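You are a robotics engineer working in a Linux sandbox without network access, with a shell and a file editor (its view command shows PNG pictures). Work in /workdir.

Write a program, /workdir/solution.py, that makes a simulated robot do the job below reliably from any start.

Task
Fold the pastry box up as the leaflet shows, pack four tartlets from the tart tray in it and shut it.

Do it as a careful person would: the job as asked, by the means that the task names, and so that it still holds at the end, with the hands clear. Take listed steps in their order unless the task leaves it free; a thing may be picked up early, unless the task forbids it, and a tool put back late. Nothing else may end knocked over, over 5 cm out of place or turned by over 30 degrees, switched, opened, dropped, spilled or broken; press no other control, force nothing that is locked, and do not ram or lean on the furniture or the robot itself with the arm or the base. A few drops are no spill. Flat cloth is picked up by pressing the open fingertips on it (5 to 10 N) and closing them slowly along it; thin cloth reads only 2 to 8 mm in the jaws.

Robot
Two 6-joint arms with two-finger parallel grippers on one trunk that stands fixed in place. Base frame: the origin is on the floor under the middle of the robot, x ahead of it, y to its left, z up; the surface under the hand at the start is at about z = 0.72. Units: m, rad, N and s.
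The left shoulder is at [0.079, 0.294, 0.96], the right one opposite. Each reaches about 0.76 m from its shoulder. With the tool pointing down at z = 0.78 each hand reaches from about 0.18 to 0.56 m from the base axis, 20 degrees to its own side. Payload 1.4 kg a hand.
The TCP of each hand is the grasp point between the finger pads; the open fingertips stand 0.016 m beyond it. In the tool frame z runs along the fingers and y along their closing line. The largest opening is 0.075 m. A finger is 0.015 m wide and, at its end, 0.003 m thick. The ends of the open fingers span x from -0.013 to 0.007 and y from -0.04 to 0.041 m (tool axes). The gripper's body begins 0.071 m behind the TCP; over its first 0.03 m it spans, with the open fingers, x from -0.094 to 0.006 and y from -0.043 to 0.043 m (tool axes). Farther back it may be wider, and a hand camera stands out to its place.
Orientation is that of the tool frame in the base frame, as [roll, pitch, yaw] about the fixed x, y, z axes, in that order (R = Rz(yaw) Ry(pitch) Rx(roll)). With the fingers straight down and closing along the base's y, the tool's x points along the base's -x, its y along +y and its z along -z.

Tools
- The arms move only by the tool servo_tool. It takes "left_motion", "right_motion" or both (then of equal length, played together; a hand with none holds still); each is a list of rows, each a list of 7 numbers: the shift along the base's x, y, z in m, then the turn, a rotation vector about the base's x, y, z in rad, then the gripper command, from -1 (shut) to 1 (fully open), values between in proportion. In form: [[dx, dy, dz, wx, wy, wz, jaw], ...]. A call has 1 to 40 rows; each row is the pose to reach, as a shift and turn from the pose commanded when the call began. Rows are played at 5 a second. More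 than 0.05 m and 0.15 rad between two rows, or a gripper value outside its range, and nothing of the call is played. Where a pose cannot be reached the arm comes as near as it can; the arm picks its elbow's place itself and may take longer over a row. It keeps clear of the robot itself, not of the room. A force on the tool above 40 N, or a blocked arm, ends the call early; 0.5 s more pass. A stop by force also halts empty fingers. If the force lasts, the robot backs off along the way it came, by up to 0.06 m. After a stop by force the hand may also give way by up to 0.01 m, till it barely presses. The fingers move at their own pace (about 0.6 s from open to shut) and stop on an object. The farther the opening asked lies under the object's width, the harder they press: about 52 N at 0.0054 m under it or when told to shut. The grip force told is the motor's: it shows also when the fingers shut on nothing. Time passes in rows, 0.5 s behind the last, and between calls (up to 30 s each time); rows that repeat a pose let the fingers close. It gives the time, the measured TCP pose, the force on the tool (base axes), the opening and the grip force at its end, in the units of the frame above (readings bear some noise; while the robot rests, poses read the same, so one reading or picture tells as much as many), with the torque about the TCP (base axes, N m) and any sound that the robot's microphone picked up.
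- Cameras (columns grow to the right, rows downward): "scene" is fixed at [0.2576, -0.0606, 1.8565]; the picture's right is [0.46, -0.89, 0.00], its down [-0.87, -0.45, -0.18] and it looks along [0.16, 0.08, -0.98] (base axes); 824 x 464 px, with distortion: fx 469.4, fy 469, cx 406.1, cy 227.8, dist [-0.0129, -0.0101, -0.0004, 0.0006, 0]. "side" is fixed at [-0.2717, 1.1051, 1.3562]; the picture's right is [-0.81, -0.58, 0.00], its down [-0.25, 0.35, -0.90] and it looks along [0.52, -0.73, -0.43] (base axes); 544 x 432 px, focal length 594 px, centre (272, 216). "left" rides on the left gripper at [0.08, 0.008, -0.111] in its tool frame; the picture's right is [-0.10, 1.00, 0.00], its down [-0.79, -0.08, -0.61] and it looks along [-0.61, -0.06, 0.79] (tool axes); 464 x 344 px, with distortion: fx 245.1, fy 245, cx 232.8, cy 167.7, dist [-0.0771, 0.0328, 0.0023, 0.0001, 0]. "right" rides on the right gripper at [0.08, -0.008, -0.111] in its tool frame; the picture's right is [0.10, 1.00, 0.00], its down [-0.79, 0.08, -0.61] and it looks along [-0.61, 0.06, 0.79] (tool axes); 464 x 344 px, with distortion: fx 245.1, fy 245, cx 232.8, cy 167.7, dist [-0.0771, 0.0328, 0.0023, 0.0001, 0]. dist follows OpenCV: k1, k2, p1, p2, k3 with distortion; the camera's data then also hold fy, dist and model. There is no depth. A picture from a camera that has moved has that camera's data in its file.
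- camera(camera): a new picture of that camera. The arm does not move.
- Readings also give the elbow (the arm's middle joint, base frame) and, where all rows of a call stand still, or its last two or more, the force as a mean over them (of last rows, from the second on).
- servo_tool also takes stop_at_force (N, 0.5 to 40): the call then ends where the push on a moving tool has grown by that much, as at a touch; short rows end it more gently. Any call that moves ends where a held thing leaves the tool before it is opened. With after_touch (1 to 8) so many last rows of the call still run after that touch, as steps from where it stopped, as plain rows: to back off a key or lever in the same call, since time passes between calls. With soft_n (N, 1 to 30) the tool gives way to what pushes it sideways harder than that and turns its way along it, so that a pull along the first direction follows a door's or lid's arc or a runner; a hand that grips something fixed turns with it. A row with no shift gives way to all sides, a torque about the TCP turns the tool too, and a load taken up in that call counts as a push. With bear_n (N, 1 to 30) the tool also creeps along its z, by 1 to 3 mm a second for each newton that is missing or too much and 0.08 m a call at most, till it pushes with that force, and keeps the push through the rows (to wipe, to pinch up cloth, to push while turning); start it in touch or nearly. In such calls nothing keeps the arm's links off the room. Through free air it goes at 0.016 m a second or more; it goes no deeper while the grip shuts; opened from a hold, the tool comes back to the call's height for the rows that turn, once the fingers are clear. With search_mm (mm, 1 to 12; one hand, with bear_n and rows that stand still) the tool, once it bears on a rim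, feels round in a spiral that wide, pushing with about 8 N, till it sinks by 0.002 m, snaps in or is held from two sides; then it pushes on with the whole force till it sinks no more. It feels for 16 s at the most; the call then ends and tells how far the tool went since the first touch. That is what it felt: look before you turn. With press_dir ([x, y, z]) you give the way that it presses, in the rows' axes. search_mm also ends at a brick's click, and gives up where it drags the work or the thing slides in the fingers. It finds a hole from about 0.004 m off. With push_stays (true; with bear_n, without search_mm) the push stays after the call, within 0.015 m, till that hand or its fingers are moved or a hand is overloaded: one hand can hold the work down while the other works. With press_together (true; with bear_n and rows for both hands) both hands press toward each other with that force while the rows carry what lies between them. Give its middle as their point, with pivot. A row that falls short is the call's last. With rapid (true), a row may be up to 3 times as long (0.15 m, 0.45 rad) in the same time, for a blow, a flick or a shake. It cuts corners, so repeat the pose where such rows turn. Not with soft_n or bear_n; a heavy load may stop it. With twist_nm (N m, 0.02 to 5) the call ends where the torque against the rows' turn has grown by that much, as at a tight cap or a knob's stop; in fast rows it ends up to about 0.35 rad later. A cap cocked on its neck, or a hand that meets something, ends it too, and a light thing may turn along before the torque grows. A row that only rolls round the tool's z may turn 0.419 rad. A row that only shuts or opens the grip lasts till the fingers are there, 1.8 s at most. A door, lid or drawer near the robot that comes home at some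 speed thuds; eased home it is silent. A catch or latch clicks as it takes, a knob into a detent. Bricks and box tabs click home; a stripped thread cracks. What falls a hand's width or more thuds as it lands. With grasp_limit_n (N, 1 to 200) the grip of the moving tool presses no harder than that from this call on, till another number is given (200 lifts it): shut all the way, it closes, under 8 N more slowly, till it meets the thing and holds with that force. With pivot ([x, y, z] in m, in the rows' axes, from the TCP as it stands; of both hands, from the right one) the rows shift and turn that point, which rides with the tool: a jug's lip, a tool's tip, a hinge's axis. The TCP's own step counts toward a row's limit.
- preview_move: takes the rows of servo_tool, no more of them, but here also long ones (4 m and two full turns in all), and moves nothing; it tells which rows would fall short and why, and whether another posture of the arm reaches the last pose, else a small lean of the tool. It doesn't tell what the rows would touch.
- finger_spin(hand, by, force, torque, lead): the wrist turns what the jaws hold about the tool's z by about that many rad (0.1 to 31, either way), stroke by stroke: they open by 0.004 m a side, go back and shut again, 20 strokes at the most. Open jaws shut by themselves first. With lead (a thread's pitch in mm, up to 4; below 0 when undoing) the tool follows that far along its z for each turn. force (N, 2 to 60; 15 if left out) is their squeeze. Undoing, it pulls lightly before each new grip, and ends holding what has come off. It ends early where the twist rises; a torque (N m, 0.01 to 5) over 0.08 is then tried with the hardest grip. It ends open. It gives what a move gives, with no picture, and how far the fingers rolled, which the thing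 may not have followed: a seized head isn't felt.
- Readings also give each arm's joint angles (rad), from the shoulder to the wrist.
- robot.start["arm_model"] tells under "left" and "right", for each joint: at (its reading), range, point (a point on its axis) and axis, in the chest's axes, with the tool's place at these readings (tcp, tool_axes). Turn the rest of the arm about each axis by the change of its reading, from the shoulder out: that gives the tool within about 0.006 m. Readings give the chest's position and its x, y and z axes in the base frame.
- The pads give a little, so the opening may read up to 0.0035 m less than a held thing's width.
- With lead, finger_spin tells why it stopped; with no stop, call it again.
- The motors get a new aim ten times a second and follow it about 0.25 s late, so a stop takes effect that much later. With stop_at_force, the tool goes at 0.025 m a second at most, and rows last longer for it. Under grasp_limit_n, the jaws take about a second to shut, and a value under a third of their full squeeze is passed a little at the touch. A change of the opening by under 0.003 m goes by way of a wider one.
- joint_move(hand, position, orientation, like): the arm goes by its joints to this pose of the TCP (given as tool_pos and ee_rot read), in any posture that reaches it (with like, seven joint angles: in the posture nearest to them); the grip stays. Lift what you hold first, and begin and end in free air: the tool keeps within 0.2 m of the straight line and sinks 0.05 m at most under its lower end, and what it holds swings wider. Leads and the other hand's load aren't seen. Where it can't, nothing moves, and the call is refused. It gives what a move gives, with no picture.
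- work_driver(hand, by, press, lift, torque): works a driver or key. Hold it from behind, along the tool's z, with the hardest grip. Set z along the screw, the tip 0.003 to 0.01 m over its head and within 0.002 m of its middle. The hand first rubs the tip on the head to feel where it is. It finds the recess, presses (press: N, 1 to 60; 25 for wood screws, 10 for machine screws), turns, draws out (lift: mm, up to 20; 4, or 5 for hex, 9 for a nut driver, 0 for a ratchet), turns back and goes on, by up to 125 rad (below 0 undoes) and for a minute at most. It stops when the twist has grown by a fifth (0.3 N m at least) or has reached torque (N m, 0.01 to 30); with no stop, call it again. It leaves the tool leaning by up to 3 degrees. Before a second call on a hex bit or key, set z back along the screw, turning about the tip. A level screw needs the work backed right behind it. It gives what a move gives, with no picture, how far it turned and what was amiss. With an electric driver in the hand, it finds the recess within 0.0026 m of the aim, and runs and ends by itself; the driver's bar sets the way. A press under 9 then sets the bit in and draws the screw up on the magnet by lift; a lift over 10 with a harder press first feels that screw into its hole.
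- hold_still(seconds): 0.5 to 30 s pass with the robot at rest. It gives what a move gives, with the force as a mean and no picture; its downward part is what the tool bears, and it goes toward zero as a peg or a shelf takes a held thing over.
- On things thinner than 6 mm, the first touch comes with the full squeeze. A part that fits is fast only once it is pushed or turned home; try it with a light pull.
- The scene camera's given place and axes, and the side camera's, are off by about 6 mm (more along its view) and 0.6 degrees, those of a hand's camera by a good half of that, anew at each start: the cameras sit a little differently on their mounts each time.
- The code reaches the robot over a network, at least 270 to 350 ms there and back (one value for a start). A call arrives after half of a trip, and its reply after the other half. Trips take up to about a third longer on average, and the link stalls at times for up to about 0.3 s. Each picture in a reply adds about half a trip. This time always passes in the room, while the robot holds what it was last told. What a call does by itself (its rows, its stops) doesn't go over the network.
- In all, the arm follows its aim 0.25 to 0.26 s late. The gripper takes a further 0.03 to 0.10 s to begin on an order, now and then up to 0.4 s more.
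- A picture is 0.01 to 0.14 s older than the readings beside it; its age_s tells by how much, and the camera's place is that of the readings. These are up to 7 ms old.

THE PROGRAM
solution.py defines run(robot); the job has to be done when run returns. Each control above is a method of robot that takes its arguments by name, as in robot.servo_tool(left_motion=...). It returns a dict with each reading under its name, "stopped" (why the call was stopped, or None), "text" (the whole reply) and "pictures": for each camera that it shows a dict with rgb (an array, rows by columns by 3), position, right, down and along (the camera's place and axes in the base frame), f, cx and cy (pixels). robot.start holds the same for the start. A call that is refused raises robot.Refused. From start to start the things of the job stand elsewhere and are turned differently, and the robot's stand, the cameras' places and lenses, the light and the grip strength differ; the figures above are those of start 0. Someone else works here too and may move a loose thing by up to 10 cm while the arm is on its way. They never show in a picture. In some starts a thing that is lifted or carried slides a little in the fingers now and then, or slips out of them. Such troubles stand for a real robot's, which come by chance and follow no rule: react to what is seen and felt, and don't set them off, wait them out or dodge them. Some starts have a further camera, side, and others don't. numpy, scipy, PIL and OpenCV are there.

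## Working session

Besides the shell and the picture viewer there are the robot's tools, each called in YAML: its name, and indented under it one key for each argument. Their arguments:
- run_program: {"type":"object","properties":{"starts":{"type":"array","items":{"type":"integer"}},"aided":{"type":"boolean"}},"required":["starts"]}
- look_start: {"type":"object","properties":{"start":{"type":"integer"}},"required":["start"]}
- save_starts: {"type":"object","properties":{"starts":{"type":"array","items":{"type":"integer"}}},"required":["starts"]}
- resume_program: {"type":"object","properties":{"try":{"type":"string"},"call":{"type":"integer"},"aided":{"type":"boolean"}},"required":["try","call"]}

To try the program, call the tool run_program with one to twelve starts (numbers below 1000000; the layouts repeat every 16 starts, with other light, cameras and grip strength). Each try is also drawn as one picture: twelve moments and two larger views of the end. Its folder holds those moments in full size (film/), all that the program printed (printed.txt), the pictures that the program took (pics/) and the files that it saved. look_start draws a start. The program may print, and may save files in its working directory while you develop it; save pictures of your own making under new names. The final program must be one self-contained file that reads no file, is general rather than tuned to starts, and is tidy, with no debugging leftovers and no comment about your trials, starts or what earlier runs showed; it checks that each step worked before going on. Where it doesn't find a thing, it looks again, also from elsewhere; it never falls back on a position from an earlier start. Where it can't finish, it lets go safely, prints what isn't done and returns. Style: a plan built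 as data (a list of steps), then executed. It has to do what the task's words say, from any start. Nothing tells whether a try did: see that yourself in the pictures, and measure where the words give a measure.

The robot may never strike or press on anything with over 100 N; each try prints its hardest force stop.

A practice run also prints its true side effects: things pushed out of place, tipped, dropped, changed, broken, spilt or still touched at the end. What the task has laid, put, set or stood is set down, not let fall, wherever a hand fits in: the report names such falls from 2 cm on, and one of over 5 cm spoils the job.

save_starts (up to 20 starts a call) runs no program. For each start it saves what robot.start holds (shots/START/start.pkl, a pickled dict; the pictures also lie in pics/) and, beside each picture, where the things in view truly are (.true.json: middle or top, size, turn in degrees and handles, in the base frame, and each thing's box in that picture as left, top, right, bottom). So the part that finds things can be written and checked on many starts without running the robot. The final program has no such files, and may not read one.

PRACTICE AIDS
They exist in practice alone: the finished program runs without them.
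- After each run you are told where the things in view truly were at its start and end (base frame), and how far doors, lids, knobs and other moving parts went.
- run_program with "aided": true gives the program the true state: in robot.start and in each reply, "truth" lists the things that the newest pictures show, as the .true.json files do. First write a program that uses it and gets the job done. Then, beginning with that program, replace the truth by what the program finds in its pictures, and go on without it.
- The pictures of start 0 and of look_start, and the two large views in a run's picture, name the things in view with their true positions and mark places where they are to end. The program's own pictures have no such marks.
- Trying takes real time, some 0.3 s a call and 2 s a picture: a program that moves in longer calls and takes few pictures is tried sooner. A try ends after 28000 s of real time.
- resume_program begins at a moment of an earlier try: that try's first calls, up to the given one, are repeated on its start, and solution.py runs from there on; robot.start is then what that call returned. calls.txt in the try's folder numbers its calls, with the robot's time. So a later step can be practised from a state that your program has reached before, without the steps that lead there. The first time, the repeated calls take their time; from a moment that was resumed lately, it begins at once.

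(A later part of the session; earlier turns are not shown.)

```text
63 closed | l 100.2 109.4 -1.5 F -0 -1 19 w45.5 g13 | box -0 -12 2 y0 t0 LBE24 
64 rolled | l 99.8 95.0 16.9 F -4 3 12 w38.7 g10 | box -0 -12 2 y0 t0 RBE52 LBE24 
67 see 0.92 d0.6  | box -1 -15 2 y-0 t0 RBE17 LBE24 
RESULT RBE 60 15 48 17
== step 5 trial ['RBE', 1] call 68 t131 | box -1 -15 2 y-0 t0 RBE17 LBE24 
choose left 270 0 slack 12
70 see 0.82 d0.3  | box -1 -6 2 y-1 t0 LBE24 RBE17 
76 closed | l -96.0 -107.7 -1.2 F -1 -0 22 w50.1 g5 | box -1 -7 2 y-0 t0 LBE24 RBE17 
77 rolled | l -93.8 -88.1 7.0 F 2 4 14 w15.3 | box -1 -8 2 y-0 t0 LBE24 RBE17 
80 see 0.79 d1.0  | box -1 -4 2 y-0 t0 LBE24 RBE17 
RESULT LFE 150 5 48 1
== step 6 trial ['LFE', 2] call 81 t152 | box -1 -4 2 y-0 t0 LBE24 RBE17 
choose left 270 20 slack 15
83 see 0.84 d0.2  | box -0 -8 2 y-1 t0 RBE17 
89 closed | l 98.3 -107.0 -0.3 F 0 -1 19 w49.8 g10 | box 0 -10 2 y-1 t0 RBE17 
90 rolled | l 101.2 -94.1 19.0 F -0 -1 11 w42.0 g9 | box -0 -8 2 y-1 t0 RFE50 RBE17 
93 see 0.79 d0.6  | box -0 -8 2 y-1 t0 RFE16 RBE18 
RESULT RFE 60 9 48 16
== step 7 trial ['RFE', 3] call 94 t174 | box -0 -8 2 y-1 t0 RFE16 RBE18

start 4: the program ran to its end; ended at 149 s after 75 calls; force stops 0; side effects: none; picture: runs/063_start4/film.png
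truly, at the start (base frame, m): pastry box middle [0.38, 0.09, 0.721], turned 29.0 degrees; tartlet middle [0.57, -0.16, 0.733], turned 99.0 degrees; pastry box inside top [0.379, 0.092, 0.723], turned 29.0 degrees; tartlet middle [0.496, -0.181, 0.733], turned 122.0 degrees; tartlet middle [0.42, -0.185, 0.733], turned 145.0 degrees; tartlet middle [0.346, -0.205, 0.733], turned 168.0 degrees; pastry box left side middle [0.293, 0.041, 0.721], turned to 0.0 degrees (shut 90.0, open 0.0); pastry box left back ear middle [0.242, 0.133, 0.721], turned to 0.0 degrees (shut 90.0, open 0.0); pastry box back wall middle [0.328, 0.182, 0.721], turned to -0.0 degrees (shut 90.0, open 0.0); pastry box front wall middle [0.431, -0.001, 0.721], turned to -0.0 degrees (shut 90.0, open 0.0); pastry box left front ear middle [0.345, -0.051, 0.721], turned to 0.0 degrees (shut 90.0, open 0.0); pastry box right side middle [0.467, 0.139, 0.721], turned to 0.0 degrees (shut 90.0, open 0.0); pastry box wall top middle [0.442, -0.02, 0.721], turned to 0.0 degrees (shut 90.0, open 0.0); pastry box inner wall middle [0.453, -0.039, 0.721], turned to 0.0 degrees (shut 90.0, open 0.0); pastry box right back ear middle [0.416, 0.23, 0.721], turned to 0.0 degrees (shut 90.0, open 0.0); pastry box right front ear middle [0.519, 0.047, 0.721], turned to 0.0 degrees (shut 90.0, open 0.0)
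truly, at the end (base frame, m): pastry box middle [0.407, 0.159, 0.722], turned 29.0 degrees; tartlet middle [0.57, -0.16, 0.733], turned 99.0 degrees; pastry box inside top [0.406, 0.16, 0.723], turned 29.0 degrees; tartlet middle [0.496, -0.181, 0.733], turned 122.0 degrees; tartlet middle [0.42, -0.185, 0.733], turned 145.0 degrees; tartlet middle [0.346, -0.205, 0.733], turned 168.0 degrees; pastry box right front ear middle [0.546, 0.115, 0.722], turned to 0.1 degrees (shut 90.0, open 0.0); pastry box front wall middle [0.459, 0.067, 0.722], turned to 0.0 degrees (shut 90.0, open 0.0); pastry box wall top middle [0.469, 0.048, 0.722], turned to 0.3 degrees (shut 90.0, open 0.0); pastry box inner wall middle [0.48, 0.029, 0.722], turned to 0.4 degrees (shut 90.0, open 0.0); pastry box right side middle [0.495, 0.207, 0.722], turned to 0.2 degrees (shut 90.0, open 0.0); leaflet middle [0.674, 0.185, 0.853], turned -87.0 degrees; pastry box left front ear middle [0.372, 0.017, 0.722], turned to 0.2 degrees (shut 90.0, open 0.0); pastry box left side middle [0.32, 0.11, 0.722], turned to -0.0 degrees (shut 90.0, open 0.0); pastry box right back ear middle [0.443, 0.298, 0.722], turned to 0.2 degrees (shut 90.0, open 0.0); pastry box back wall middle [0.356, 0.25, 0.722], turned to -0.0 degrees (shut 90.0, open 0.0)
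truly, parts that move: pastry box left side turns from 90 (shut) to 0 (open) degrees: 0 at the start, -0.1 to 0.2 on the way, -0 at the end; pastry box left back ear turns from 90 (shut) to 0 (open) degrees: 0 at the start, 0 to 0.3 on the way, 0.3 at the end; pastry box back wall turns from 90 (shut) to 0 (open) degrees: -0 at the start, -0.1 to -0 on the way, -0 at the end; pastry box front wall turns from 90 (shut) to 0 (open) degrees: -0 at the start, -0 to 0.2 on the way, 0 at the end; pastry box left front ear turns from 90 (shut) to 0 (open) degrees: 0 at the start, 0 to 0.2 on the way, 0.2 at the end; pastry box right side turns from 90 (shut) to 0 (open) degrees: 0 at the start, 0 to 0.2 on the way, 0.2 at the end; pastry box wall top turns from 90 (shut) to 0 (open) degrees: 0 at the start, -0.2 to 0.3 on the way, 0.3 at the end; pastry box inner wall turns from 90 (shut) to 0 (open) degrees: 0 at the start, 0 to 0.4 on the way, 0.4 at the end
0
4 cal 1.00 True | l 5.4 -0.1 162.1 F -1 1 1 w74.9 | box 3 -1 1 y-1 t0  
choose left 0 0 slack 37
6 cal 0.92 True | l 27.0 50.5 97.6 F -1 1 -0 w74.9 | box 2 -5 1 y-1 t0  
choose left 0 0 slack 32
8 cal 0.92 True | l -15.9 -35.2 91.7 F -0 1 -0 w74.9 | box 2 -5 1 y0 t0  
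choose left 0 0 slack 47
10 cal 0.86 True | l -0.1 44.9 48.1 F 0 -1 0 w74.9 | box 2 -4 1 y-0 t0  
== step 1 calibrate ['left'] call 11 t21 | box 2 -4 1 y-0 t0  
choose left 0 slack 39
13 see 0.86 d1.7  | box 2 -4 1 y-0 t0  
14 dragged | l 77.0 71.1 2.2 F -1 -2 6 w69.6 | box 61 44 1 y-0 t0  
16 see 0.12 d0.9  | box -1 -31 1 y29 t0  
== step 2 place_blank [] call 17 t35 | box -1 -31 1 y29 t0  
choose right 30 40 slack 8
20 cal 0.18 True | r -23.5 -33.5 152.1 F -0 -2 -0 w74.7 | box -1 -31 1 y29 t0  
choose right 30 0 slack 27
22 cal 0.31 True | r -1.6 -62.0 95.2 F -3 -5 -1 w74.7 | box -1 -31 1 y29 t0  
choose right 30 40 slack 7
24 cal 0.00 True | r -22.3 7.5 93.2 F 0 -0 -0 w74.7 | box -1 -31 1 y29 t0  
choose right 30 0 slack 21
26 cal 0.00 True | r -20.1 -40.8 47.4 F 2 1 -1 w74.7 | box -1 -31 1 y29 t0  
== step 3 calibrate ['right'] call 27 t59 | box -1 -31 1 y29 t0  
choose left 90 0 slack 12
30 see 0.31 d0.6  | box -1 -31 1 y29 t0  
35 closed | l -97.0 114.7 1.5 F 0 -1 21 w39.4 g6 | box -1 -31 2 y29 t0  
36 rolled | l -95.0 88.4 3.0 F 1 0 5 w0.1 g42 | box -1 -31 1 y29 t0  
39 see 0.12 d1.0  | box -1 -32 2 y29 t0  
RESULT LBE 150 5 48 0
== step 4 trial ['LBE', 0] call 40 t85 | box -1 -32 2 y29 t0  
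choose left 90 10 slack 14
42 see 0.00 d0.6  | box -1 -32 2 y29 t0  
46 closed | l 98.3 112.0 -4.3 F -1 -1 20 w48.9 g7 | box -1 -32 2 y29 t0  
47 rolled | l 98.6 88.5 5.3 F -4 1 12 w18.5 | box -1 -32 2 y29 t0  
50 see 0.00 d1.7  | box -1 -32 2 y29 t0  
RESULT RBE 60 9 48 0
== step 5 trial ['RBE', 1] call 51 t104 | box -1 -32 2 y29 t0  
choose left 270 0 slack 12
53 see 0.08 d0.6  | box -1 -32 2 y29 t0  
59 closed | l -93.4 -108.6 0.4 F 3 0 24 w50.2 g3 | box 0 -34 1 y29 t0  
60 rolled | l -91.4 -87.3 5.4 F 2 1 8 w6.0 | box 0 -35 1 y29 t0  
63 see 0.09 d0.6  | box 0 -35 1 y29 t0  
RESULT LFE 150 9 48 0
== step 6 trial ['LFE', 2] call 64 t126 | box 0 -35 1 y29 t0  
choose left 270 20 slack 15
66 see 0.11 d0.7  | box 0 -35 1 y29 t0  
70 closed | l 97.5 -113.6 -0.6 F -3 2 22 w38.2 g6 | box 0 -35 2 y29 t0  
71 rolled | l 97.8 -89.7 1.2 F 1 -0 8 w0.2 g7 | box -1 -36 2 y29 t0  
74 see 0.11 d0.3  | box -2 -33 2 y29 t0  
RESULT RFE 60 15 48 0
== step 7 trial ['RFE', 3] call 75 t148 | box -2 -33 2 y29 t0

start 5: the program ran to its end; ended at 138 s after 74 calls; force stops 0; side effects: none; picture: runs/063_start5/film.png
truly, at the start (base frame, m): pastry box middle [0.329, 0.148, 0.721], turned -15.0 degrees; tartlet middle [0.476, -0.146, 0.733], turned 22.0 degrees; pastry box inside top [0.329, 0.15, 0.723], turned -15.0 degrees; tartlet middle [0.315, -0.308, 0.733], turned -47.0 degrees; tartlet middle [0.365, -0.25, 0.733], turned -24.0 degrees; tartlet middle [0.426, -0.204, 0.733], turned -1.0 degrees; pastry box front wall middle [0.301, 0.047, 0.721], turned to -0.0 degrees (shut 90.0, open 0.0); pastry box wall top middle [0.296, 0.026, 0.721], turned to 0.0 degrees (shut 90.0, open 0.0); pastry box inner wall middle [0.29, 0.005, 0.721], turned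 to 0.0 degrees (shut 90.0, open 0.0); pastry box right side middle [0.426, 0.122, 0.721], turned to 0.0 degrees (shut 90.0, open 0.0); pastry box right front ear middle [0.398, 0.02, 0.721], turned to 0.0 degrees (shut 90.0, open 0.0); pastry box left side middle [0.232, 0.175, 0.721], turned to 0.0 degrees (shut 90.0, open 0.0); pastry box left front ear middle [0.205, 0.072, 0.721], turned to 0.0 degrees (shut 90.0, open 0.0); pastry box back wall middle [0.357, 0.25, 0.721], turned to -0.0 degrees (shut 90.0, open 0.0); pastry box right back ear middle [0.453, 0.223, 0.721], turned to 0.0 degrees (shut 90.0, open 0.0); pastry box left back ear middle [0.26, 0.275, 0.721], turned to 0.0 degrees (shut 90.0, open 0.0)
truly, at the end (base frame, m): pastry box middle [0.391, 0.178, 0.722], turned -12.0 degrees; tartlet middle [0.476, -0.146, 0.733], turned 22.0 degrees; pastry box inside top [0.391, 0.18, 0.723], turned -12.0 degrees; tartlet middle [0.315, -0.308, 0.733], turned -47.0 degrees; tartlet middle [0.365, -0.25, 0.733], turned -24.0 degrees; tartlet middle [0.426, -0.204, 0.733], turned -1.0 degrees; pastry box right front ear middle [0.468, 0.056, 0.73], turned to 22.4 degrees (shut 90.0, open 0.0); pastry box right side middle [0.489, 0.158, 0.722], turned to -0.0 degrees (shut 90.0, open 0.0); pastry box front wall middle [0.37, 0.075, 0.722], turned to 0.2 degrees (shut 90.0, open 0.0); pastry box wall top middle [0.365, 0.054, 0.722], turned to -0.0 degrees (shut 90.0, open 0.0); pastry box inner wall middle [0.361, 0.033, 0.722], turned to -0.0 degrees (shut 90.0, open 0.0); pastry box right back ear middle [0.509, 0.259, 0.73], turned to 22.7 degrees (shut 90.0, open 0.0); pastry box left front ear middle [0.272, 0.095, 0.722], turned to 0.1 degrees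 (shut 90.0, open 0.0); pastry box back wall middle [0.412, 0.281, 0.722], turned to -0.1 degrees (shut 90.0, open 0.0); pastry box left side middle [0.293, 0.198, 0.722], turned to -0.0 degrees (shut 90.0, open 0.0); leaflet middle [0.666, 0.22, 0.853], turned -104.0 degrees
truly, parts that move: pastry box front wall turns from 90 (shut) to 0 (open) degrees: -0 at the start, -0 to 0.2 on the way, 0.2 at the end; pastry box wall top turns from 90 (shut) to 0 (open) degrees: 0 at the start, 0 to 0 on the way, -0 at the end; pastry box inner wall turns from 90 (shut) to 0 (open) degrees: 0 at the start, 0 to 0 on the way, -0 at the end; pastry box right side turns from 90 (shut) to 0 (open) degrees: 0 at the start, -0.2 to 0.3 on the way, -0 at the end; pastry box right front ear turns from 90 (shut) to 0 (open) degrees: 0 at the start, 0 to 51.8 on the way, 22.4 at the end; pastry box left side turns from 90 (shut) to 0 (open) degrees: 0 at the start, 0 to 0.2 on the way, -0 at the end; pastry box left front ear turns from 90 (shut) to 0 (open) degrees: 0 at the start, 0 to 0.1 on the way, 0.1 at the end; pastry box back wall turns from 90 (shut) to 0 (open) degrees: -0 at the start, -0.1 to 0.2 on the way, -0.1 at the end
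 0 0 slack 43
6 cal 0.96 True | l -12.9 58.0 97.9 F 1 -0 0 w75.0 | box 4 2 1 y-0 t0  
choose left 0 0 slack 42
8 cal 0.87 True | l 11.4 -36.0 92.2 F -0 1 -1 w75.0 | box 7 1 1 y0 t0  
choose left 0 0 slack 30
10 cal 0.92 True | l -30.5 32.1 48.9 F 3 -2 -1 w75.0 | box 5 2 1 y0 t0  
== step 1 calibrate ['left'] call 11 t20 | box 5 2 1 y0 t0  
choose left 0 slack 26
13 see 0.88 d0.6  | box 6 2 1 y0 t0  
14 dragged | l 72.9 68.4 -1.7 F -5 -1 5 w69.8 | box 60 45 1 y4 t0  
16 see 0.15 d1.4  | box -19 -19 1 y-11 t0  
== step 2 place_blank [] call 17 t32 | box -19 -19 1 y-11 t0  
choose right 30 40 slack 7
20 cal 0.96 True | r 8.1 -16.5 161.5 F -1 -2 -1 w75.1 | box 7 -0 1 y0 t0  
choose right 20 0 slack 19
22 cal 0.95 True | r 13.6 -58.8 100.4 F -0 1 1 w75.1 | box 8 0 1 y0 t0  
choose right 30 40 slack 21
24 cal 0.96 True | r -22.4 2.8 91.2 F 0 0 -0 w75.1 | box 9 1 1 y0 t0  
choose right 20 0 slack 14
26 cal 0.93 True | r -10.3 -42.7 52.9 F -1 -0 1 w75.1 | box 9 1 1 y0 t0  
== step 3 calibrate ['right'] call 27 t56 | box 9 1 1 y0 t0  
choose left 90 0 slack 11
30 see 0.95 d0.3  | box 10 1 1 y-0 t0  
34 closed | l -98.4 107.1 -2.2 F 0 -0 21 w46.1 g9 | box 9 3 2 y-0 t0  
35 rolled | l -96.9 93.2 15.5 F -2 1 15 w40.4 g6 | box 10 2 1 y-0 t0 LBE51 
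38 see 0.95 d0.5  | box 10 -0 1 y-0 t0 LBE22 
RESULT LBE 150 9 48 22
== step 4 trial ['LBE', 0] call 39 t78 | box 10 -0 1 y-0 t0 LBE22 
choose left 90 10 slack 16
41 see 0.83 d0.4  | box 13 -2 1 y-0 t0 LBE22 
46 closed | l 98.9 107.3 -5.4 F 1 1 20 w43.5 g12 | box 12 0 1 y-0 t0 LBE22 
47 rolled | l 100.8 94.6 15.2 F -3 2 14 w37.7 g10 | box 12 0 2 y-0 t0 RBE51 LBE22 
50 see 0.94 d0.3  | box 11 -2 2 y0 t0 RBE23 LBE22 
RESULT RBE 60 15 48 23
== step 5 trial ['RBE', 1] call 51 t98 | box 11 -2 2 y0 t0 RBE23 LBE22 
choose left 270 -10 slack 6
53 see 0.94 d0.5  | box 10 5 2 y-0 t0 LBE22 
58 closed | l -93.6 -110.7 0.0 F -0 -0 20 w52.0 g4 | box 9 3 2 y-0 t0 LBE22 
59 rolled | l -92.8 -86.7 1.3 F 3 3 7 w0.1 | box 10 1 2 y-0 t0 LBE22 
62 see 0.86 d0.6  | box 9 5 2 y-1 t0 LBE22 
RESULT LFE 150 5 48 0
== step 6 trial ['LFE', 2] call 63 t118 | box 9 5 2 y-1 t0 LBE22 
choose left 270 10 slack 16
65 see 0.92 d0.9  | box 10 4 2 y-1 t0 RBE23 
69 closed | l 99.4 -109.3 -2.9 F 1 -1 20 w48.8 g6 | box 10 3 2 y-1 t0 RBE23 
70 rolled | l 101.0 -96.3 16.3 F 3 -1 11 w43.2 g6 | box 10 3 2 y-1 t0 RFE52 RBE23 
73 see 0.90 d0.3  | box 10 4 2 y-1 t0 RFE22 RBE23 
RESULT RFE 60 9 48 22
== step 7 trial ['RFE', 3] call 74 t138 | box 10 4 2 y-1 t0 RFE22 RBE23

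start 7: the program ran to its end; ended at 148 s after 77 calls; force stops 0; side effects: none; picture: runs/063_start7/film.png
truly, at the start (base frame, m): pastry box middle [0.352, -0.018, 0.721], turned -15.0 degrees; tartlet middle [0.374, -0.299, 0.733], turned 121.0 degrees; pastry box inside top [0.352, -0.016, 0.723], turned -15.0 degrees; tartlet middle [0.521, -0.337, 0.733], turned 75.0 degrees; tartlet middle [0.299, -0.287, 0.733], turned 144.0 degrees; tartlet middle [0.446, -0.326, 0.733], turned 98.0 degrees; pastry box left side middle [0.255, 0.008, 0.721], turned to 0.0 degrees (shut 90.0, open 0.0); pastry box left front ear middle [0.227, -0.094, 0.721], turned to 0.0 degrees (shut 90.0, open 0.0); tart tray middle [0.41, -0.312, 0.724], turned 75.0 degrees; pastry box front wall middle [0.324, -0.12, 0.721], turned to -0.0 degrees (shut 90.0, open 0.0); hopper lid middle [0.36, -0.507, 0.736], turned -90.0 degrees; pastry box wall top middle [0.318, -0.141, 0.721], turned to 0.0 degrees (shut 90.0, open 0.0); pastry box inner wall middle [0.313, -0.161, 0.721], turned to 0.0 degrees (shut 90.0, open 0.0); pastry box left back ear middle [0.283, 0.109, 0.721], turned to 0.0 degrees (shut 90.0, open 0.0); pastry box back wall middle [0.379, 0.084, 0.721], turned to -0.0 degrees (shut 90.0, open 0.0); pastry box right side middle [0.448, -0.044, 0.721], turned to 0.0 degrees (shut 90.0, open 0.0)
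truly, at the end (base frame, m): pastry box middle [0.398, 0.15, 0.722], turned -7.0 degrees; tartlet middle [0.374, -0.299, 0.733], turned 121.0 degrees; pastry box inside top [0.398, 0.151, 0.723], turned -7.0 degrees; tartlet middle [0.521, -0.337, 0.733], turned 75.0 degrees; tartlet middle [0.299, -0.287, 0.733], turned 144.0 degrees; tartlet middle [0.446, -0.326, 0.733], turned 98.0 degrees; pastry box right front ear middle [0.484, 0.034, 0.73], turned to 22.6 degrees (shut 90.0, open 0.0); pastry box right side middle [0.497, 0.137, 0.722], turned to 0.0 degrees (shut 90.0, open 0.0); pastry box front wall middle [0.385, 0.045, 0.722], turned to 0.1 degrees (shut 90.0, open 0.0); pastry box wall top middle [0.382, 0.023, 0.722], turned to -0.0 degrees (shut 90.0, open 0.0); pastry box inner wall middle [0.379, 0.002, 0.722], turned to -0.0 degrees (shut 90.0, open 0.0); pastry box right back ear middle [0.509, 0.24, 0.729], turned to 19.6 degrees (shut 90.0, open 0.0); pastry box left front ear middle [0.285, 0.057, 0.722], turned to 0.4 degrees (shut 90.0, open 0.0); leaflet middle [0.706, 0.041, 0.853], turned -76.0 degrees; pastry box left side middle [0.298, 0.162, 0.722], turned to -0.0 degrees (shut 90.0, open 0.0); pastry box back wall middle [0.411, 0.254, 0.722], turned to -0.1 degrees (shut 90.0, open 0.0)
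truly, parts that move: pastry box left side turns from 90 (shut) to 0 (open) degrees: 0 at the start, 0 to 0.3 on the way, -0 at the end; pastry box left front ear turns from 90 (shut) to 0 (open) degrees: 0 at the start, 0 to 0.4 on the way, 0.4 at the end; pastry box front wall turns from 90 (shut) to 0 (open) degrees: -0 at the start, -0 to 0.1 on the way, 0.1 at the end; pastry box wall top turns from 90 (shut) to 0 (open) degrees: 0 at the start, 0 to 0 on the way, -0 at the end; pastry box inner wall turns from 90 (shut) to 0 (open) degrees: 0 at the start, 0 to 0 on the way, -0 at the end; pastry box left back ear turns from 90 (shut) to 0 (open) degrees: 0 at the start, 0 to 0.3 on the way, 0.1 at the end; pastry box back wall turns from 90 (shut) to 0 (open) degrees: -0 at the start, -0.1 to 0.2 on the way, -0.1 at the end; pastry box right side turns from 90 (shut) to 0 (open) degrees: 0 at the start, -0.1 to 0.4 on the way, 0 at the end
True | l 5.0 -3.6 162.4 F -3 2 -1 w75.1 | box -5 3 1 y1 t0  
choose left 0 0 slack 29
6 cal 0.97 True | l -17.8 56.9 103.2 F -2 2 -0 w75.1 | box -4 2 1 y1 t0  
choose left 10 0 slack 25
8 cal 0.93 True | l 9.9 -35.8 91.7 F -1 -0 0 w75.1 | box -4 2 1 y1 t0  
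choose left 0 0 slack 35
10 cal 0.97 True | l -30.1 32.9 51.5 F 1 0 -1 w75.1 | box -5 2 1 y1 t0  
== step 1 calibrate ['left'] call 11 t22 | box -5 2 1 y1 t0  
choose left 0 slack 22
13 see 0.89 d0.8  | box -4 2 1 y1 t0  
14 dragged | l -2.3 224.2 0.6 F -0 -2 4 w70.2 | box -6 177 1 y9 t0  
16 see 0.40 d1.0  | box -16 -44 1 y-7 t0  
== step 2 place_blank [] call 17 t37 | box -16 -44 1 y-7 t0  
choose right 30 80 slack 24
20 cal 0.99 True | r -22.3 -14.0 167.4 F -2 -5 -0 w74.9 | box 6 -2 1 y-1 t0  
choose right 20 0 slack 26
22 cal 0.98 True | r 4.7 -56.9 103.2 F -1 -1 -1 w74.9 | box 6 -0 1 y-1 t0  
choose right 30 0 slack 10
24 cal 0.99 True | r -3.0 39.5 94.1 F -3 -4 0 w74.9 | box 7 0 1 y-2 t0  
choose right 20 0 slack 22
26 cal 0.99 True | r -15.7 -42.8 49.0 F 1 2 0 w74.9 | box 7 -1 1 y-2 t0  
== step 3 calibrate ['right'] call 27 t61 | box 7 -1 1 y-2 t0  
choose left 90 0 slack 11
30 see 0.96 d0.5  | box -2 2 1 y1 t0  
34 closed | l -92.4 114.8 0.5 F -0 -1 21 w41.4 g6 | box -2 2 2 y1 t0  
35 rolled | l -91.7 90.3 6.6 F -3 3 7 w10.6 | box -2 2 1 y1 t0  
38 see 0.93 d0.3  | box -3 1 2 y1 t0  
RESULT LBE 150 9 48 0
== step 4 trial ['LBE', 0] call 39 t84 | box -3 1 2 y1 t0  
choose left 90 10 slack 9
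41 see 0.95 d0.6  | box 2 -4 2 y2 t0  
47 closed | l 99.3 108.4 -3.1 F 1 -0 21 w45.5 g12 | box 3 -1 1 y2 t0  
48 rolled | l 101.1 94.9 17.2 F -3 1 13 w38.4 g10 | box 3 -1 2 y2 t0 RBE51 
51 see 0.96 d1.1  | box 1 -4 1 y1 t0 RBE20 
RESULT RBE 60 15 48 20
== step 5 trial ['RBE', 1] call 52 t105 | box 1 -4 1 y1 t0 RBE20 
choose left 270 0 slack 8
54 see 0.93 d0.9  | box -4 4 1 y-0 t0  
59 closed | l -94.5 -110.6 0.7 F -1 1 20 w50.5 g5 | box -4 2 2 y-0 t0  
60 rolled | l -92.0 -91.0 9.4 F 2 -0 11 w20.6 | box -4 1 2 y-0 t0  
63 see 0.91 d0.5  | box -4 5 2 y-0 t0  
RESULT LFE 150 5 48 0
== step 6 trial ['LFE', 2] call 64 t125 | box -4 5 2 y-0 t0  
choose left 270 20 slack 15
66 see 0.89 d1.2  | box -1 2 2 y-1 t0 RBE20 
72 closed | l 97.4 -107.9 -0.9 F -2 2 21 w50.9 g5 | box -1 0 2 y-1 t0 RBE20 
73 rolled | l 100.7 -97.3 17.5 F 1 -2 11 w43.0 g6 | box -1 0 2 y-1 t0 RFE52 RBE20 
76 see 0.85 d1.3  | box 0 4 2 y0 t0 RFE23 RBE20 
RESULT RFE 60 9 48 23
== step 7 trial ['RFE', 3] call 77 t147 | box 0 4 2 y0 t0 RFE23 RBE20

start 8: the program ran to its end; ended at 152 s after 82 calls; force stops 0; side effects: none; picture: runs/063_start8/film.png
truly, at the start (base frame, m): pastry box middle [0.493, 0.166, 0.721], turned 14.0 degrees; tartlet middle [0.482, -0.107, 0.733], turned -77.0 degrees; pastry box inside top [0.492, 0.167, 0.723], turned 14.0 degrees; tartlet middle [0.632, -0.132, 0.733], turned -31.0 degrees; tartlet middle [0.406, -0.102, 0.733], turned -100.0 degrees; tartlet middle [0.556, -0.128, 0.733], turned -54.0 degrees; pastry box left side middle [0.395, 0.142, 0.721], turned to 0.0 degrees (shut 90.0, open 0.0); tart tray middle [0.519, -0.117, 0.724], turned -100.0 degrees; pastry box left back ear middle [0.371, 0.244, 0.721], turned to 0.0 degrees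 (shut 90.0, open 0.0); pastry box left front ear middle [0.42, 0.039, 0.721], turned to 0.0 degrees (shut 90.0, open 0.0); pastry box back wall middle [0.468, 0.268, 0.721], turned to -0.0 degrees (shut 90.0, open 0.0); pastry box inner wall middle [0.527, 0.021, 0.721], turned to 0.0 degrees (shut 90.0, open 0.0); pastry box left lid wing middle [0.356, 0.347, 0.721], turned to 0.0 degrees (shut 90.0, open 0.0); hopper lid middle [0.46, -0.407, 0.736], turned -90.0 degrees; pastry box wall top middle [0.522, 0.042, 0.721], turned to 0.0 degrees (shut 90.0, open 0.0); pastry box front wall middle [0.517, 0.063, 0.721], turned to -0.0 degrees (shut 90.0, open 0.0)
truly, at the end (base frame, m): pastry box middle [0.413, 0.191, 0.722], turned 7.0 degrees; tartlet middle [0.482, -0.107, 0.733], turned -77.0 degrees; pastry box inside top [0.413, 0.192, 0.723], turned 7.0 degrees; tartlet middle [0.632, -0.132, 0.733], turned -31.0 degrees; tartlet middle [0.406, -0.102, 0.733], turned -100.0 degrees; tartlet middle [0.556, -0.128, 0.733], turned -54.0 degrees; pastry box right front ear middle [0.525, 0.1, 0.73], turned to 22.7 degrees (shut 90.0, open 0.0); pastry box right side middle [0.512, 0.203, 0.722], turned to -0.0 degrees (shut 90.0, open 0.0); pastry box front wall middle [0.426, 0.086, 0.722], turned to 0.2 degrees (shut 90.0, open 0.0); pastry box wall top middle [0.429, 0.064, 0.722], turned to -0.0 degrees (shut 90.0, open 0.0); pastry box inner wall middle [0.432, 0.043, 0.722], turned to -0.0 degrees (shut 90.0, open 0.0); pastry box left front ear middle [0.327, 0.075, 0.73], turned to 22.7 degrees (shut 90.0, open 0.0); pastry box right back ear middle [0.499, 0.307, 0.722], turned to 0.9 degrees (shut 90.0, open 0.0); pastry box left side middle [0.313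, 0.178, 0.722], turned to 0.0 degrees (shut 90.0, open 0.0); pastry box back wall middle [0.4, 0.295, 0.722], turned to -0.1 degrees (shut 90.0, open 0.0); tart tray middle [0.519, -0.117, 0.724], turned -100.0 degrees
truly, parts that move: pastry box left side turns from 90 (shut) to 0 (open) degrees: 0 at the start, -0.2 to 0.3 on the way, 0 at the end; pastry box left back ear turns from 90 (shut) to 0 (open) degrees: 0 at the start, 0 to 53 on the way, 23.6 at the end; pastry box left front ear turns from 90 (shut) to 0 (open) degrees: 0 at the start, 0 to 52.2 on the way, 22.7 at the end; pastry box back wall turns from 90 (shut) to 0 (open) degrees: -0 at the start, -0.2 to 0.2 on the way, -0.1 at the end; pastry box inner wall turns from 90 (shut) to 0 (open) degrees: 0 at the start, 0 to 0 on the way, -0 at the end; pastry box left lid wing turns from 90 (shut) to 0 (open) degrees: 0 at the start, 0 to 0 on the way, 0 at the end; pastry box wall top turns from 90 (shut) to 0 (open) degrees: 0 at the start, 0 to 0 on the way, -0 at the end; pastry box front wall turns from 90 (shut) to 0 (open) degrees: -0 at the start, -0 to 0.2 on the way, 0.2 at the end
x -9 3 1 y1 t0  
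choose left 0 0 slack 18
10 cal 0.97 True | l -11.4 41.6 51.7 F -1 0 -1 w74.9 | box -11 3 1 y2 t0  
== step 1 calibrate ['left'] call 11 t22 | box -11 3 1 y2 t0  
choose left 10 slack 28
13 see 0.87 d0.8  | box -11 5 1 y2 t0  
14 dragged | l -72.6 44.4 5.5 F 2 -0 11 w70.0 | box -75 45 1 y-4 t0  
16 see 0.88 d0.6  | box -11 4 1 y1 t0  
choose left 0 slack 39
18 see 0.85 d0.2  | box -12 3 1 y1 t0  
19 dragged | l -14.3 0.4 3.4 F 5 -1 8 w70.0 | box -21 4 1 y-0 t0  
21 see 0.84 d0.6  | box -10 4 1 y1 t0  
== step 2 place_blank [] call 22 t44 | box -10 4 1 y1 t0  
choose right 30 40 slack 6
25 cal 0.86 True | r -5.9 -34.8 167.6 F -4 -3 -1 w74.8 | box -7 8 1 y2 t0  
choose right 30 0 slack 28
27 cal 0.71 True | r -5.3 -61.4 95.1 F 2 2 -0 w74.8 | box -6 9 1 y3 t0  
choose right 30 40 slack 9
29 cal 1.00 True | r -22.6 9.4 92.5 F -4 -4 0 w74.8 | box -6 9 1 y3 t0  
choose right 30 0 slack 24
31 cal 0.88 True | r -24.2 -39.7 46.7 F 0 1 -0 w74.8 | box -6 10 1 y3 t0  
== step 3 calibrate ['right'] call 32 t68 | box -6 10 1 y3 t0  
choose left 90 0 slack 11
35 see 0.88 d0.2  | box -4 9 1 y3 t0  
40 closed | l -93.5 107.1 0.3 F -1 1 24 w46.5 g14 | box -4 12 2 y3 t0  
41 rolled | l -94.7 93.2 17.6 F -2 0 15 w40.1 g14 | box -4 10 2 y3 t0 LBE53 
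44 see 0.84 d0.3  | box -6 9 2 y2 t0 LBE24 
RESULT LBE 60 15 48 24
== step 4 trial ['LBE', 0] call 45 t91 | box -6 9 2 y2 t0 LBE24 
choose left 90 20 slack 15
47 see 0.97 d0.3  | box -4 2 2 y3 t0 LBE24 
53 closed | l 99.2 109.6 1.6 F -1 -1 22 w51.6 g5 | box -4 3 2 y3 t0 LBE24 
54 rolled | l 100.8 86.4 12.0 F -4 1 13 w20.8 | box -3 3 2 y4 t0 LBE24 
57 see 0.99 d0.4  | box -5 1 2 y4 t0 LBE24 
RESULT RBE 150 5 48 1
== step 5 trial ['RBE', 1] call 58 t112 | box -5 1 2 y4 t0 LBE24 
choose left 270 0 slack 12
60 see 0.85 d0.4  | box -8 9 2 y2 t0 LBE24 
64 closed | l -93.2 -110.5 1.8 F -1 1 23 w49.2 g6 | box -8 7 2 y2 t0 LBE24 
65 rolled | l -90.3 -100.2 20.0 F 2 2 16 w43.4 g9 | box -8 8 2 y2 t0 LFE52 LBE24 
68 see 0.81 d1.6  | box -8 10 2 y2 t0 LFE23 LBE24 
RESULT LFE 60 9 48 23
== step 6 trial ['LFE', 2] call 69 t131 | box -8 10 2 y2 t0 LFE23 LBE24 
choose left 270 20 slack 10
71 see 0.88 d0.6  | box -10 6 2 y2 t0 LFE23 
77 closed | l 100.4 -108.6 2.5 F -2 0 21 w49.4 g12 | box -9 4 2 y2 t0 LFE23 
78 rolled | l 103.3 -95.9 20.7 F -2 1 14 w42.7 g6 | box -9 6 2 y2 t0 RFE51 LFE23 
81 see 0.82 d0.8  | box -8 8 2 y2 t0 RFE23 LFE23 
RESULT RFE 150 9 48 23
== step 7 trial ['RFE', 3] call 82 t152 | box -8 8 2 y2 t0 RFE23 LFE23

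start 9: the program ran to its end; ended at 174 s after 90 calls; force stops 0; side effects: none; picture: runs/063_start9/film.png
truly, at the start (base frame, m): pastry box middle [0.423, 0.003, 0.721], turned 8.0 degrees; tartlet middle [0.617, -0.223, 0.733], turned 126.0 degrees; pastry box inside top [0.423, 0.005, 0.723], turned 8.0 degrees; tartlet middle [0.541, -0.232, 0.733], turned 149.0 degrees; tartlet middle [0.689, -0.198, 0.733], turned 103.0 degrees; tartlet middle [0.468, -0.257, 0.733], turned 172.0 degrees; pastry box left front ear middle [0.338, -0.115, 0.721], turned to 0.0 degrees (shut 90.0, open 0.0); pastry box left side middle [0.324, -0.01, 0.721], turned to 0.0 degrees (shut 90.0, open 0.0); pastry box left back ear middle [0.31, 0.094, 0.721], turned to 0.0 degrees (shut 90.0, open 0.0); pastry box inner wall middle [0.443, -0.144, 0.721], turned to 0.0 degrees (shut 90.0, open 0.0); pastry box wall top middle [0.44, -0.123, 0.721], turned to 0.0 degrees (shut 90.0, open 0.0); pastry box front wall middle [0.437, -0.101, 0.721], turned to -0.0 degrees (shut 90.0, open 0.0); pastry box back wall middle [0.409, 0.108, 0.721], turned to -0.0 degrees (shut 90.0, open 0.0); pastry box left lid wing middle [0.305, 0.197, 0.721], turned to 0.0 degrees (shut 90.0, open 0.0); pastry box lid middle [0.395, 0.207, 0.721], turned to 0.0 degrees (shut 90.0, open 0.0); tart tray middle [0.579, -0.227, 0.724], turned 103.0 degrees
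truly, at the end (base frame, m): pastry box middle [0.407, 0.188, 0.722], turned 9.0 degrees; tartlet middle [0.617, -0.223, 0.733], turned 126.0 degrees; pastry box inside top [0.406, 0.189, 0.723], turned 9.0 degrees; tartlet middle [0.541, -0.232, 0.733], turned 149.0 degrees; tartlet middle [0.689, -0.198, 0.733], turned 103.0 degrees; tartlet middle [0.468, -0.257, 0.733], turned 172.0 degrees; pastry box right front ear middle [0.522, 0.1, 0.726], turned to 11.4 degrees (shut 90.0, open 0.0); pastry box front wall middle [0.424, 0.084, 0.722], turned to 0.2 degrees (shut 90.0, open 0.0); pastry box right side middle [0.505, 0.204, 0.722], turned to -0.1 degrees (shut 90.0, open 0.0); pastry box wall top middle [0.427, 0.062, 0.722], turned to -0.0 degrees (shut 90.0, open 0.0); pastry box inner wall middle [0.431, 0.041, 0.722], turned to -0.0 degrees (shut 90.0, open 0.0); pastry box left front ear middle [0.325, 0.068, 0.73], turned to 22.4 degrees (shut 90.0, open 0.0); pastry box right back ear middle [0.488, 0.305, 0.73], turned to 23.4 degrees (shut 90.0, open 0.0); pastry box left side middle [0.308, 0.171, 0.722], turned to -0.0 degrees (shut 90.0, open 0.0); pastry box back wall middle [0.389, 0.292, 0.722], turned to -0.0 degrees (shut 90.0, open 0.0); leaflet middle [0.773, 0.179, 0.853], turned -89.0 degrees
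truly, parts that move: pastry box left front ear turns from 90 (shut) to 0 (open) degrees: 0 at the start, 0 to 51.6 on the way, 22.4 at the end; pastry box left side turns from 90 (shut) to 0 (open) degrees: 0 at the start, -0.2 to 0.3 on the way, -0 at the end; pastry box left back ear turns from 90 (shut) to 0 (open) degrees: 0 at the start, 0 to 52.5 on the way, 22.9 at the end; pastry box inner wall turns from 90 (shut) to 0 (open) degrees: 0 at the start, 0 to 0 on the way, -0 at the end; pastry box wall top turns from 90 (shut) to 0 (open) degrees: 0 at the start, 0 to 0 on the way, -0 at the end; pastry box front wall turns from 90 (shut) to 0 (open) degrees: -0 at the start, -0 to 0.2 on the way, 0.2 at the end; pastry box back wall turns from 90 (shut) to 0 (open) degrees: -0 at the start, -0.1 to 0.2 on the way, -0 at the end; pastry box left lid wing turns from 90 (shut) to 0 (open) degrees: 0 at the start, 0 to 0 on the way, 0 at the end
-0 -4 1 y2 t0  
19 dragged | l 6.1 52.5 0.6 F 0 -4 5 w69.3 | box 4 31 1 y1 t0  
21 see 0.86 d0.9  | box 0 -8 1 y1 t0  
choose left 0 slack 39
23 see 0.86 d0.5  | box 0 -6 1 y1 t0  
24 dragged | l 3.2 13.9 0.6 F 1 -3 6 w70.1 | box -0 0 1 y1 t0  
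26 see 0.86 d0.8  | box -1 -8 1 y2 t0  
choose left 0 slack 39
28 see 0.86 d0.5  | box -1 -7 1 y2 t0  
29 dragged | l 2.5 8.5 0.6 F 1 -3 4 w69.8 | box -0 -5 1 y1 t0  
31 see 0.85 d0.7  | box 0 -8 1 y1 t0  
== step 2 place_blank [] call 32 t64 | box 0 -8 1 y1 t0  
choose right 30 40 slack 11
35 cal 0.85 True | r -15.8 -21.6 162.3 F -1 -1 -0 w74.9 | box 3 -4 1 y1 t0  
choose right 20 0 slack 11
37 cal 0.72 True | r -7.4 -58.2 109.0 F -0 -0 0 w74.9 | box 3 -2 1 y1 t0  
choose right 30 40 slack 14
39 cal 1.00 True | r -21.7 10.8 92.9 F 4 3 -1 w74.9 | box 4 -2 1 y1 t0  
choose right 20 0 slack 7
41 cal 0.90 True | r -22.9 -35.9 54.9 F -1 1 0 w74.9 | box 4 -2 1 y1 t0  
== step 3 calibrate ['right'] call 42 t88 | box 4 -2 1 y1 t0  
choose left 90 0 slack 11
45 see 0.87 d0.5  | box 8 -1 1 y1 t0  
51 closed | l -93.6 107.4 -1.1 F -0 1 21 w44.4 g11 | box 8 1 2 y1 t0  
52 rolled | l -94.4 93.5 15.6 F -1 3 12 w40.4 g9 | box 8 1 2 y1 t0 LBE52 
55 see 0.80 d1.6  | box 6 -0 2 y1 t0 LBE23 
RESULT LBE 150 9 48 23
== step 4 trial ['LBE', 0] call 56 t114 | box 6 -0 2 y1 t0 LBE23 
choose left 90 10 slack 8
58 see 0.95 d0.5  | box 8 -8 2 y1 t0 LBE23 
62 closed | l 98.2 109.7 -3.2 F 1 -0 21 w44.7 g12 | box 7 -5 1 y1 t0 LBE23 
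63 rolled | l 99.4 96.5 15.8 F -1 1 12 w39.6 g10 | box 7 -5 2 y1 t0 RBE51 LBE23 
66 see 0.94 d0.3  | box 6 -8 2 y1 t0 RBE23 LBE23 
RESULT RBE 60 15 48 23
== step 5 trial ['RBE', 1] call 67 t134 | box 6 -8 2 y1 t0 RBE23 LBE23 
choose left 270 0 slack 12
69 see 0.82 d0.5  | box 3 1 2 y1 t0 LBE23 RBE23 
73 closed | l -94.1 -110.1 -0.9 F 1 1 20 w50.5 g3 | box 2 -1 2 y1 t0 LBE23 RBE23 
74 rolled | l -93.2 -98.5 18.6 F -0 1 15 w43.9 g7 | box 2 -1 2 y1 t0 LFE52 LBE23 RBE23 
77 see 0.84 d0.5  | box 4 2 2 y1 t0 LFE22 LBE23 RBE23 
RESULT LFE 150 5 48 22
== step 6 trial ['LFE', 2] call 78 t153 | box 4 2 2 y1 t0 LFE22 LBE23 RBE23 
choose left 270 20 slack 15
80 see 0.86 d0.5  | box 3 -4 2 y1 t0 LFE22 RBE23 
85 closed | l 98.5 -107.4 -1.3 F -1 -1 21 w51.2 g9 | box 3 -6 2 y1 t0 LFE22 RBE23 
86 rolled | l 100.1 -96.9 18.5 F 2 1 13 w42.9 g7 | box 3 -5 2 y1 t0 RFE52 RBE23 LFE22 
89 see 0.80 d1.7  | box 4 -2 2 y0 t0 RFE11 LFE22 RBE23 
RESULT RFE 60 9 48 11
== step 7 trial ['RFE', 3] call 90 t174 | box 4 -2 2 y0 t0 RFE11 LFE22 RBE23

start 10: the program ran to its end; ended at 141 s after 75 calls; force stops 0; side effects: none; picture: runs/063_start10/film.png
truly, at the start (base frame, m): pastry box middle [0.467, 0.17, 0.721], turned -21.0 degrees; tartlet middle [0.509, -0.157, 0.733], turned -117.0 degrees; pastry box inside top [0.468, 0.171, 0.723], turned -21.0 degrees; tartlet middle [0.454, -0.104, 0.733], turned -140.0 degrees; tartlet middle [0.607, -0.273, 0.733], turned -71.0 degrees; tartlet middle [0.552, -0.22, 0.733], turned -94.0 degrees; pastry box left front ear middle [0.336, 0.106, 0.721], turned to 0.0 degrees (shut 90.0, open 0.0); pastry box left side middle [0.374, 0.205, 0.721], turned to 0.0 degrees (shut 90.0, open 0.0); pastry box front wall middle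 [0.43, 0.071, 0.721], turned to -0.0 degrees (shut 90.0, open 0.0); pastry box wall top middle [0.422, 0.051, 0.721], turned to 0.0 degrees (shut 90.0, open 0.0); pastry box inner wall middle [0.414, 0.031, 0.721], turned to 0.0 degrees (shut 90.0, open 0.0); pastry box left back ear middle [0.411, 0.303, 0.721], turned to 0.0 degrees (shut 90.0, open 0.0); pastry box right front ear middle [0.523, 0.035, 0.721], turned to 0.0 degrees (shut 90.0, open 0.0); pastry box right side middle [0.561, 0.134, 0.721], turned to 0.0 degrees (shut 90.0, open 0.0); pastry box back wall middle [0.505, 0.268, 0.721], turned to -0.0 degrees (shut 90.0, open 0.0); pump valve middle [0.37, -0.507, 0.73], turned -90.0 degrees
truly, at the end (base frame, m): pastry box middle [0.433, 0.17, 0.722], turned -21.0 degrees; tartlet middle [0.509, -0.157, 0.733], turned -117.0 degrees; pastry box inside top [0.434, 0.172, 0.723], turned -21.0 degrees; tartlet middle [0.454, -0.104, 0.733], turned -140.0 degrees; tartlet middle [0.607, -0.273, 0.733], turned -71.0 degrees; tartlet middle [0.552, -0.22, 0.733], turned -94.0 degrees; pastry box right front ear middle [0.487, 0.035, 0.722], turned to 0.4 degrees (shut 90.0, open 0.0); pastry box right side middle [0.526, 0.134, 0.722], turned to -0.0 degrees (shut 90.0, open 0.0); pastry box front wall middle [0.395, 0.072, 0.722], turned to 0.1 degrees (shut 90.0, open 0.0); pastry box wall top middle [0.387, 0.052, 0.722], turned to -0.0 degrees (shut 90.0, open 0.0); pastry box inner wall middle [0.379, 0.031, 0.722], turned to -0.0 degrees (shut 90.0, open 0.0); pastry box right back ear middle [0.563, 0.229, 0.73], turned to 24.4 degrees (shut 90.0, open 0.0); pastry box left front ear middle [0.301, 0.108, 0.722], turned to 0.2 degrees (shut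 90.0, open 0.0); pastry box left side middle [0.34, 0.206, 0.722], turned to -0.0 degrees (shut 90.0, open 0.0); pastry box back wall middle [0.471, 0.268, 0.722], turned to -0.0 degrees (shut 90.0, open 0.0); tart tray middle [0.531, -0.189, 0.724], turned -140.0 degrees
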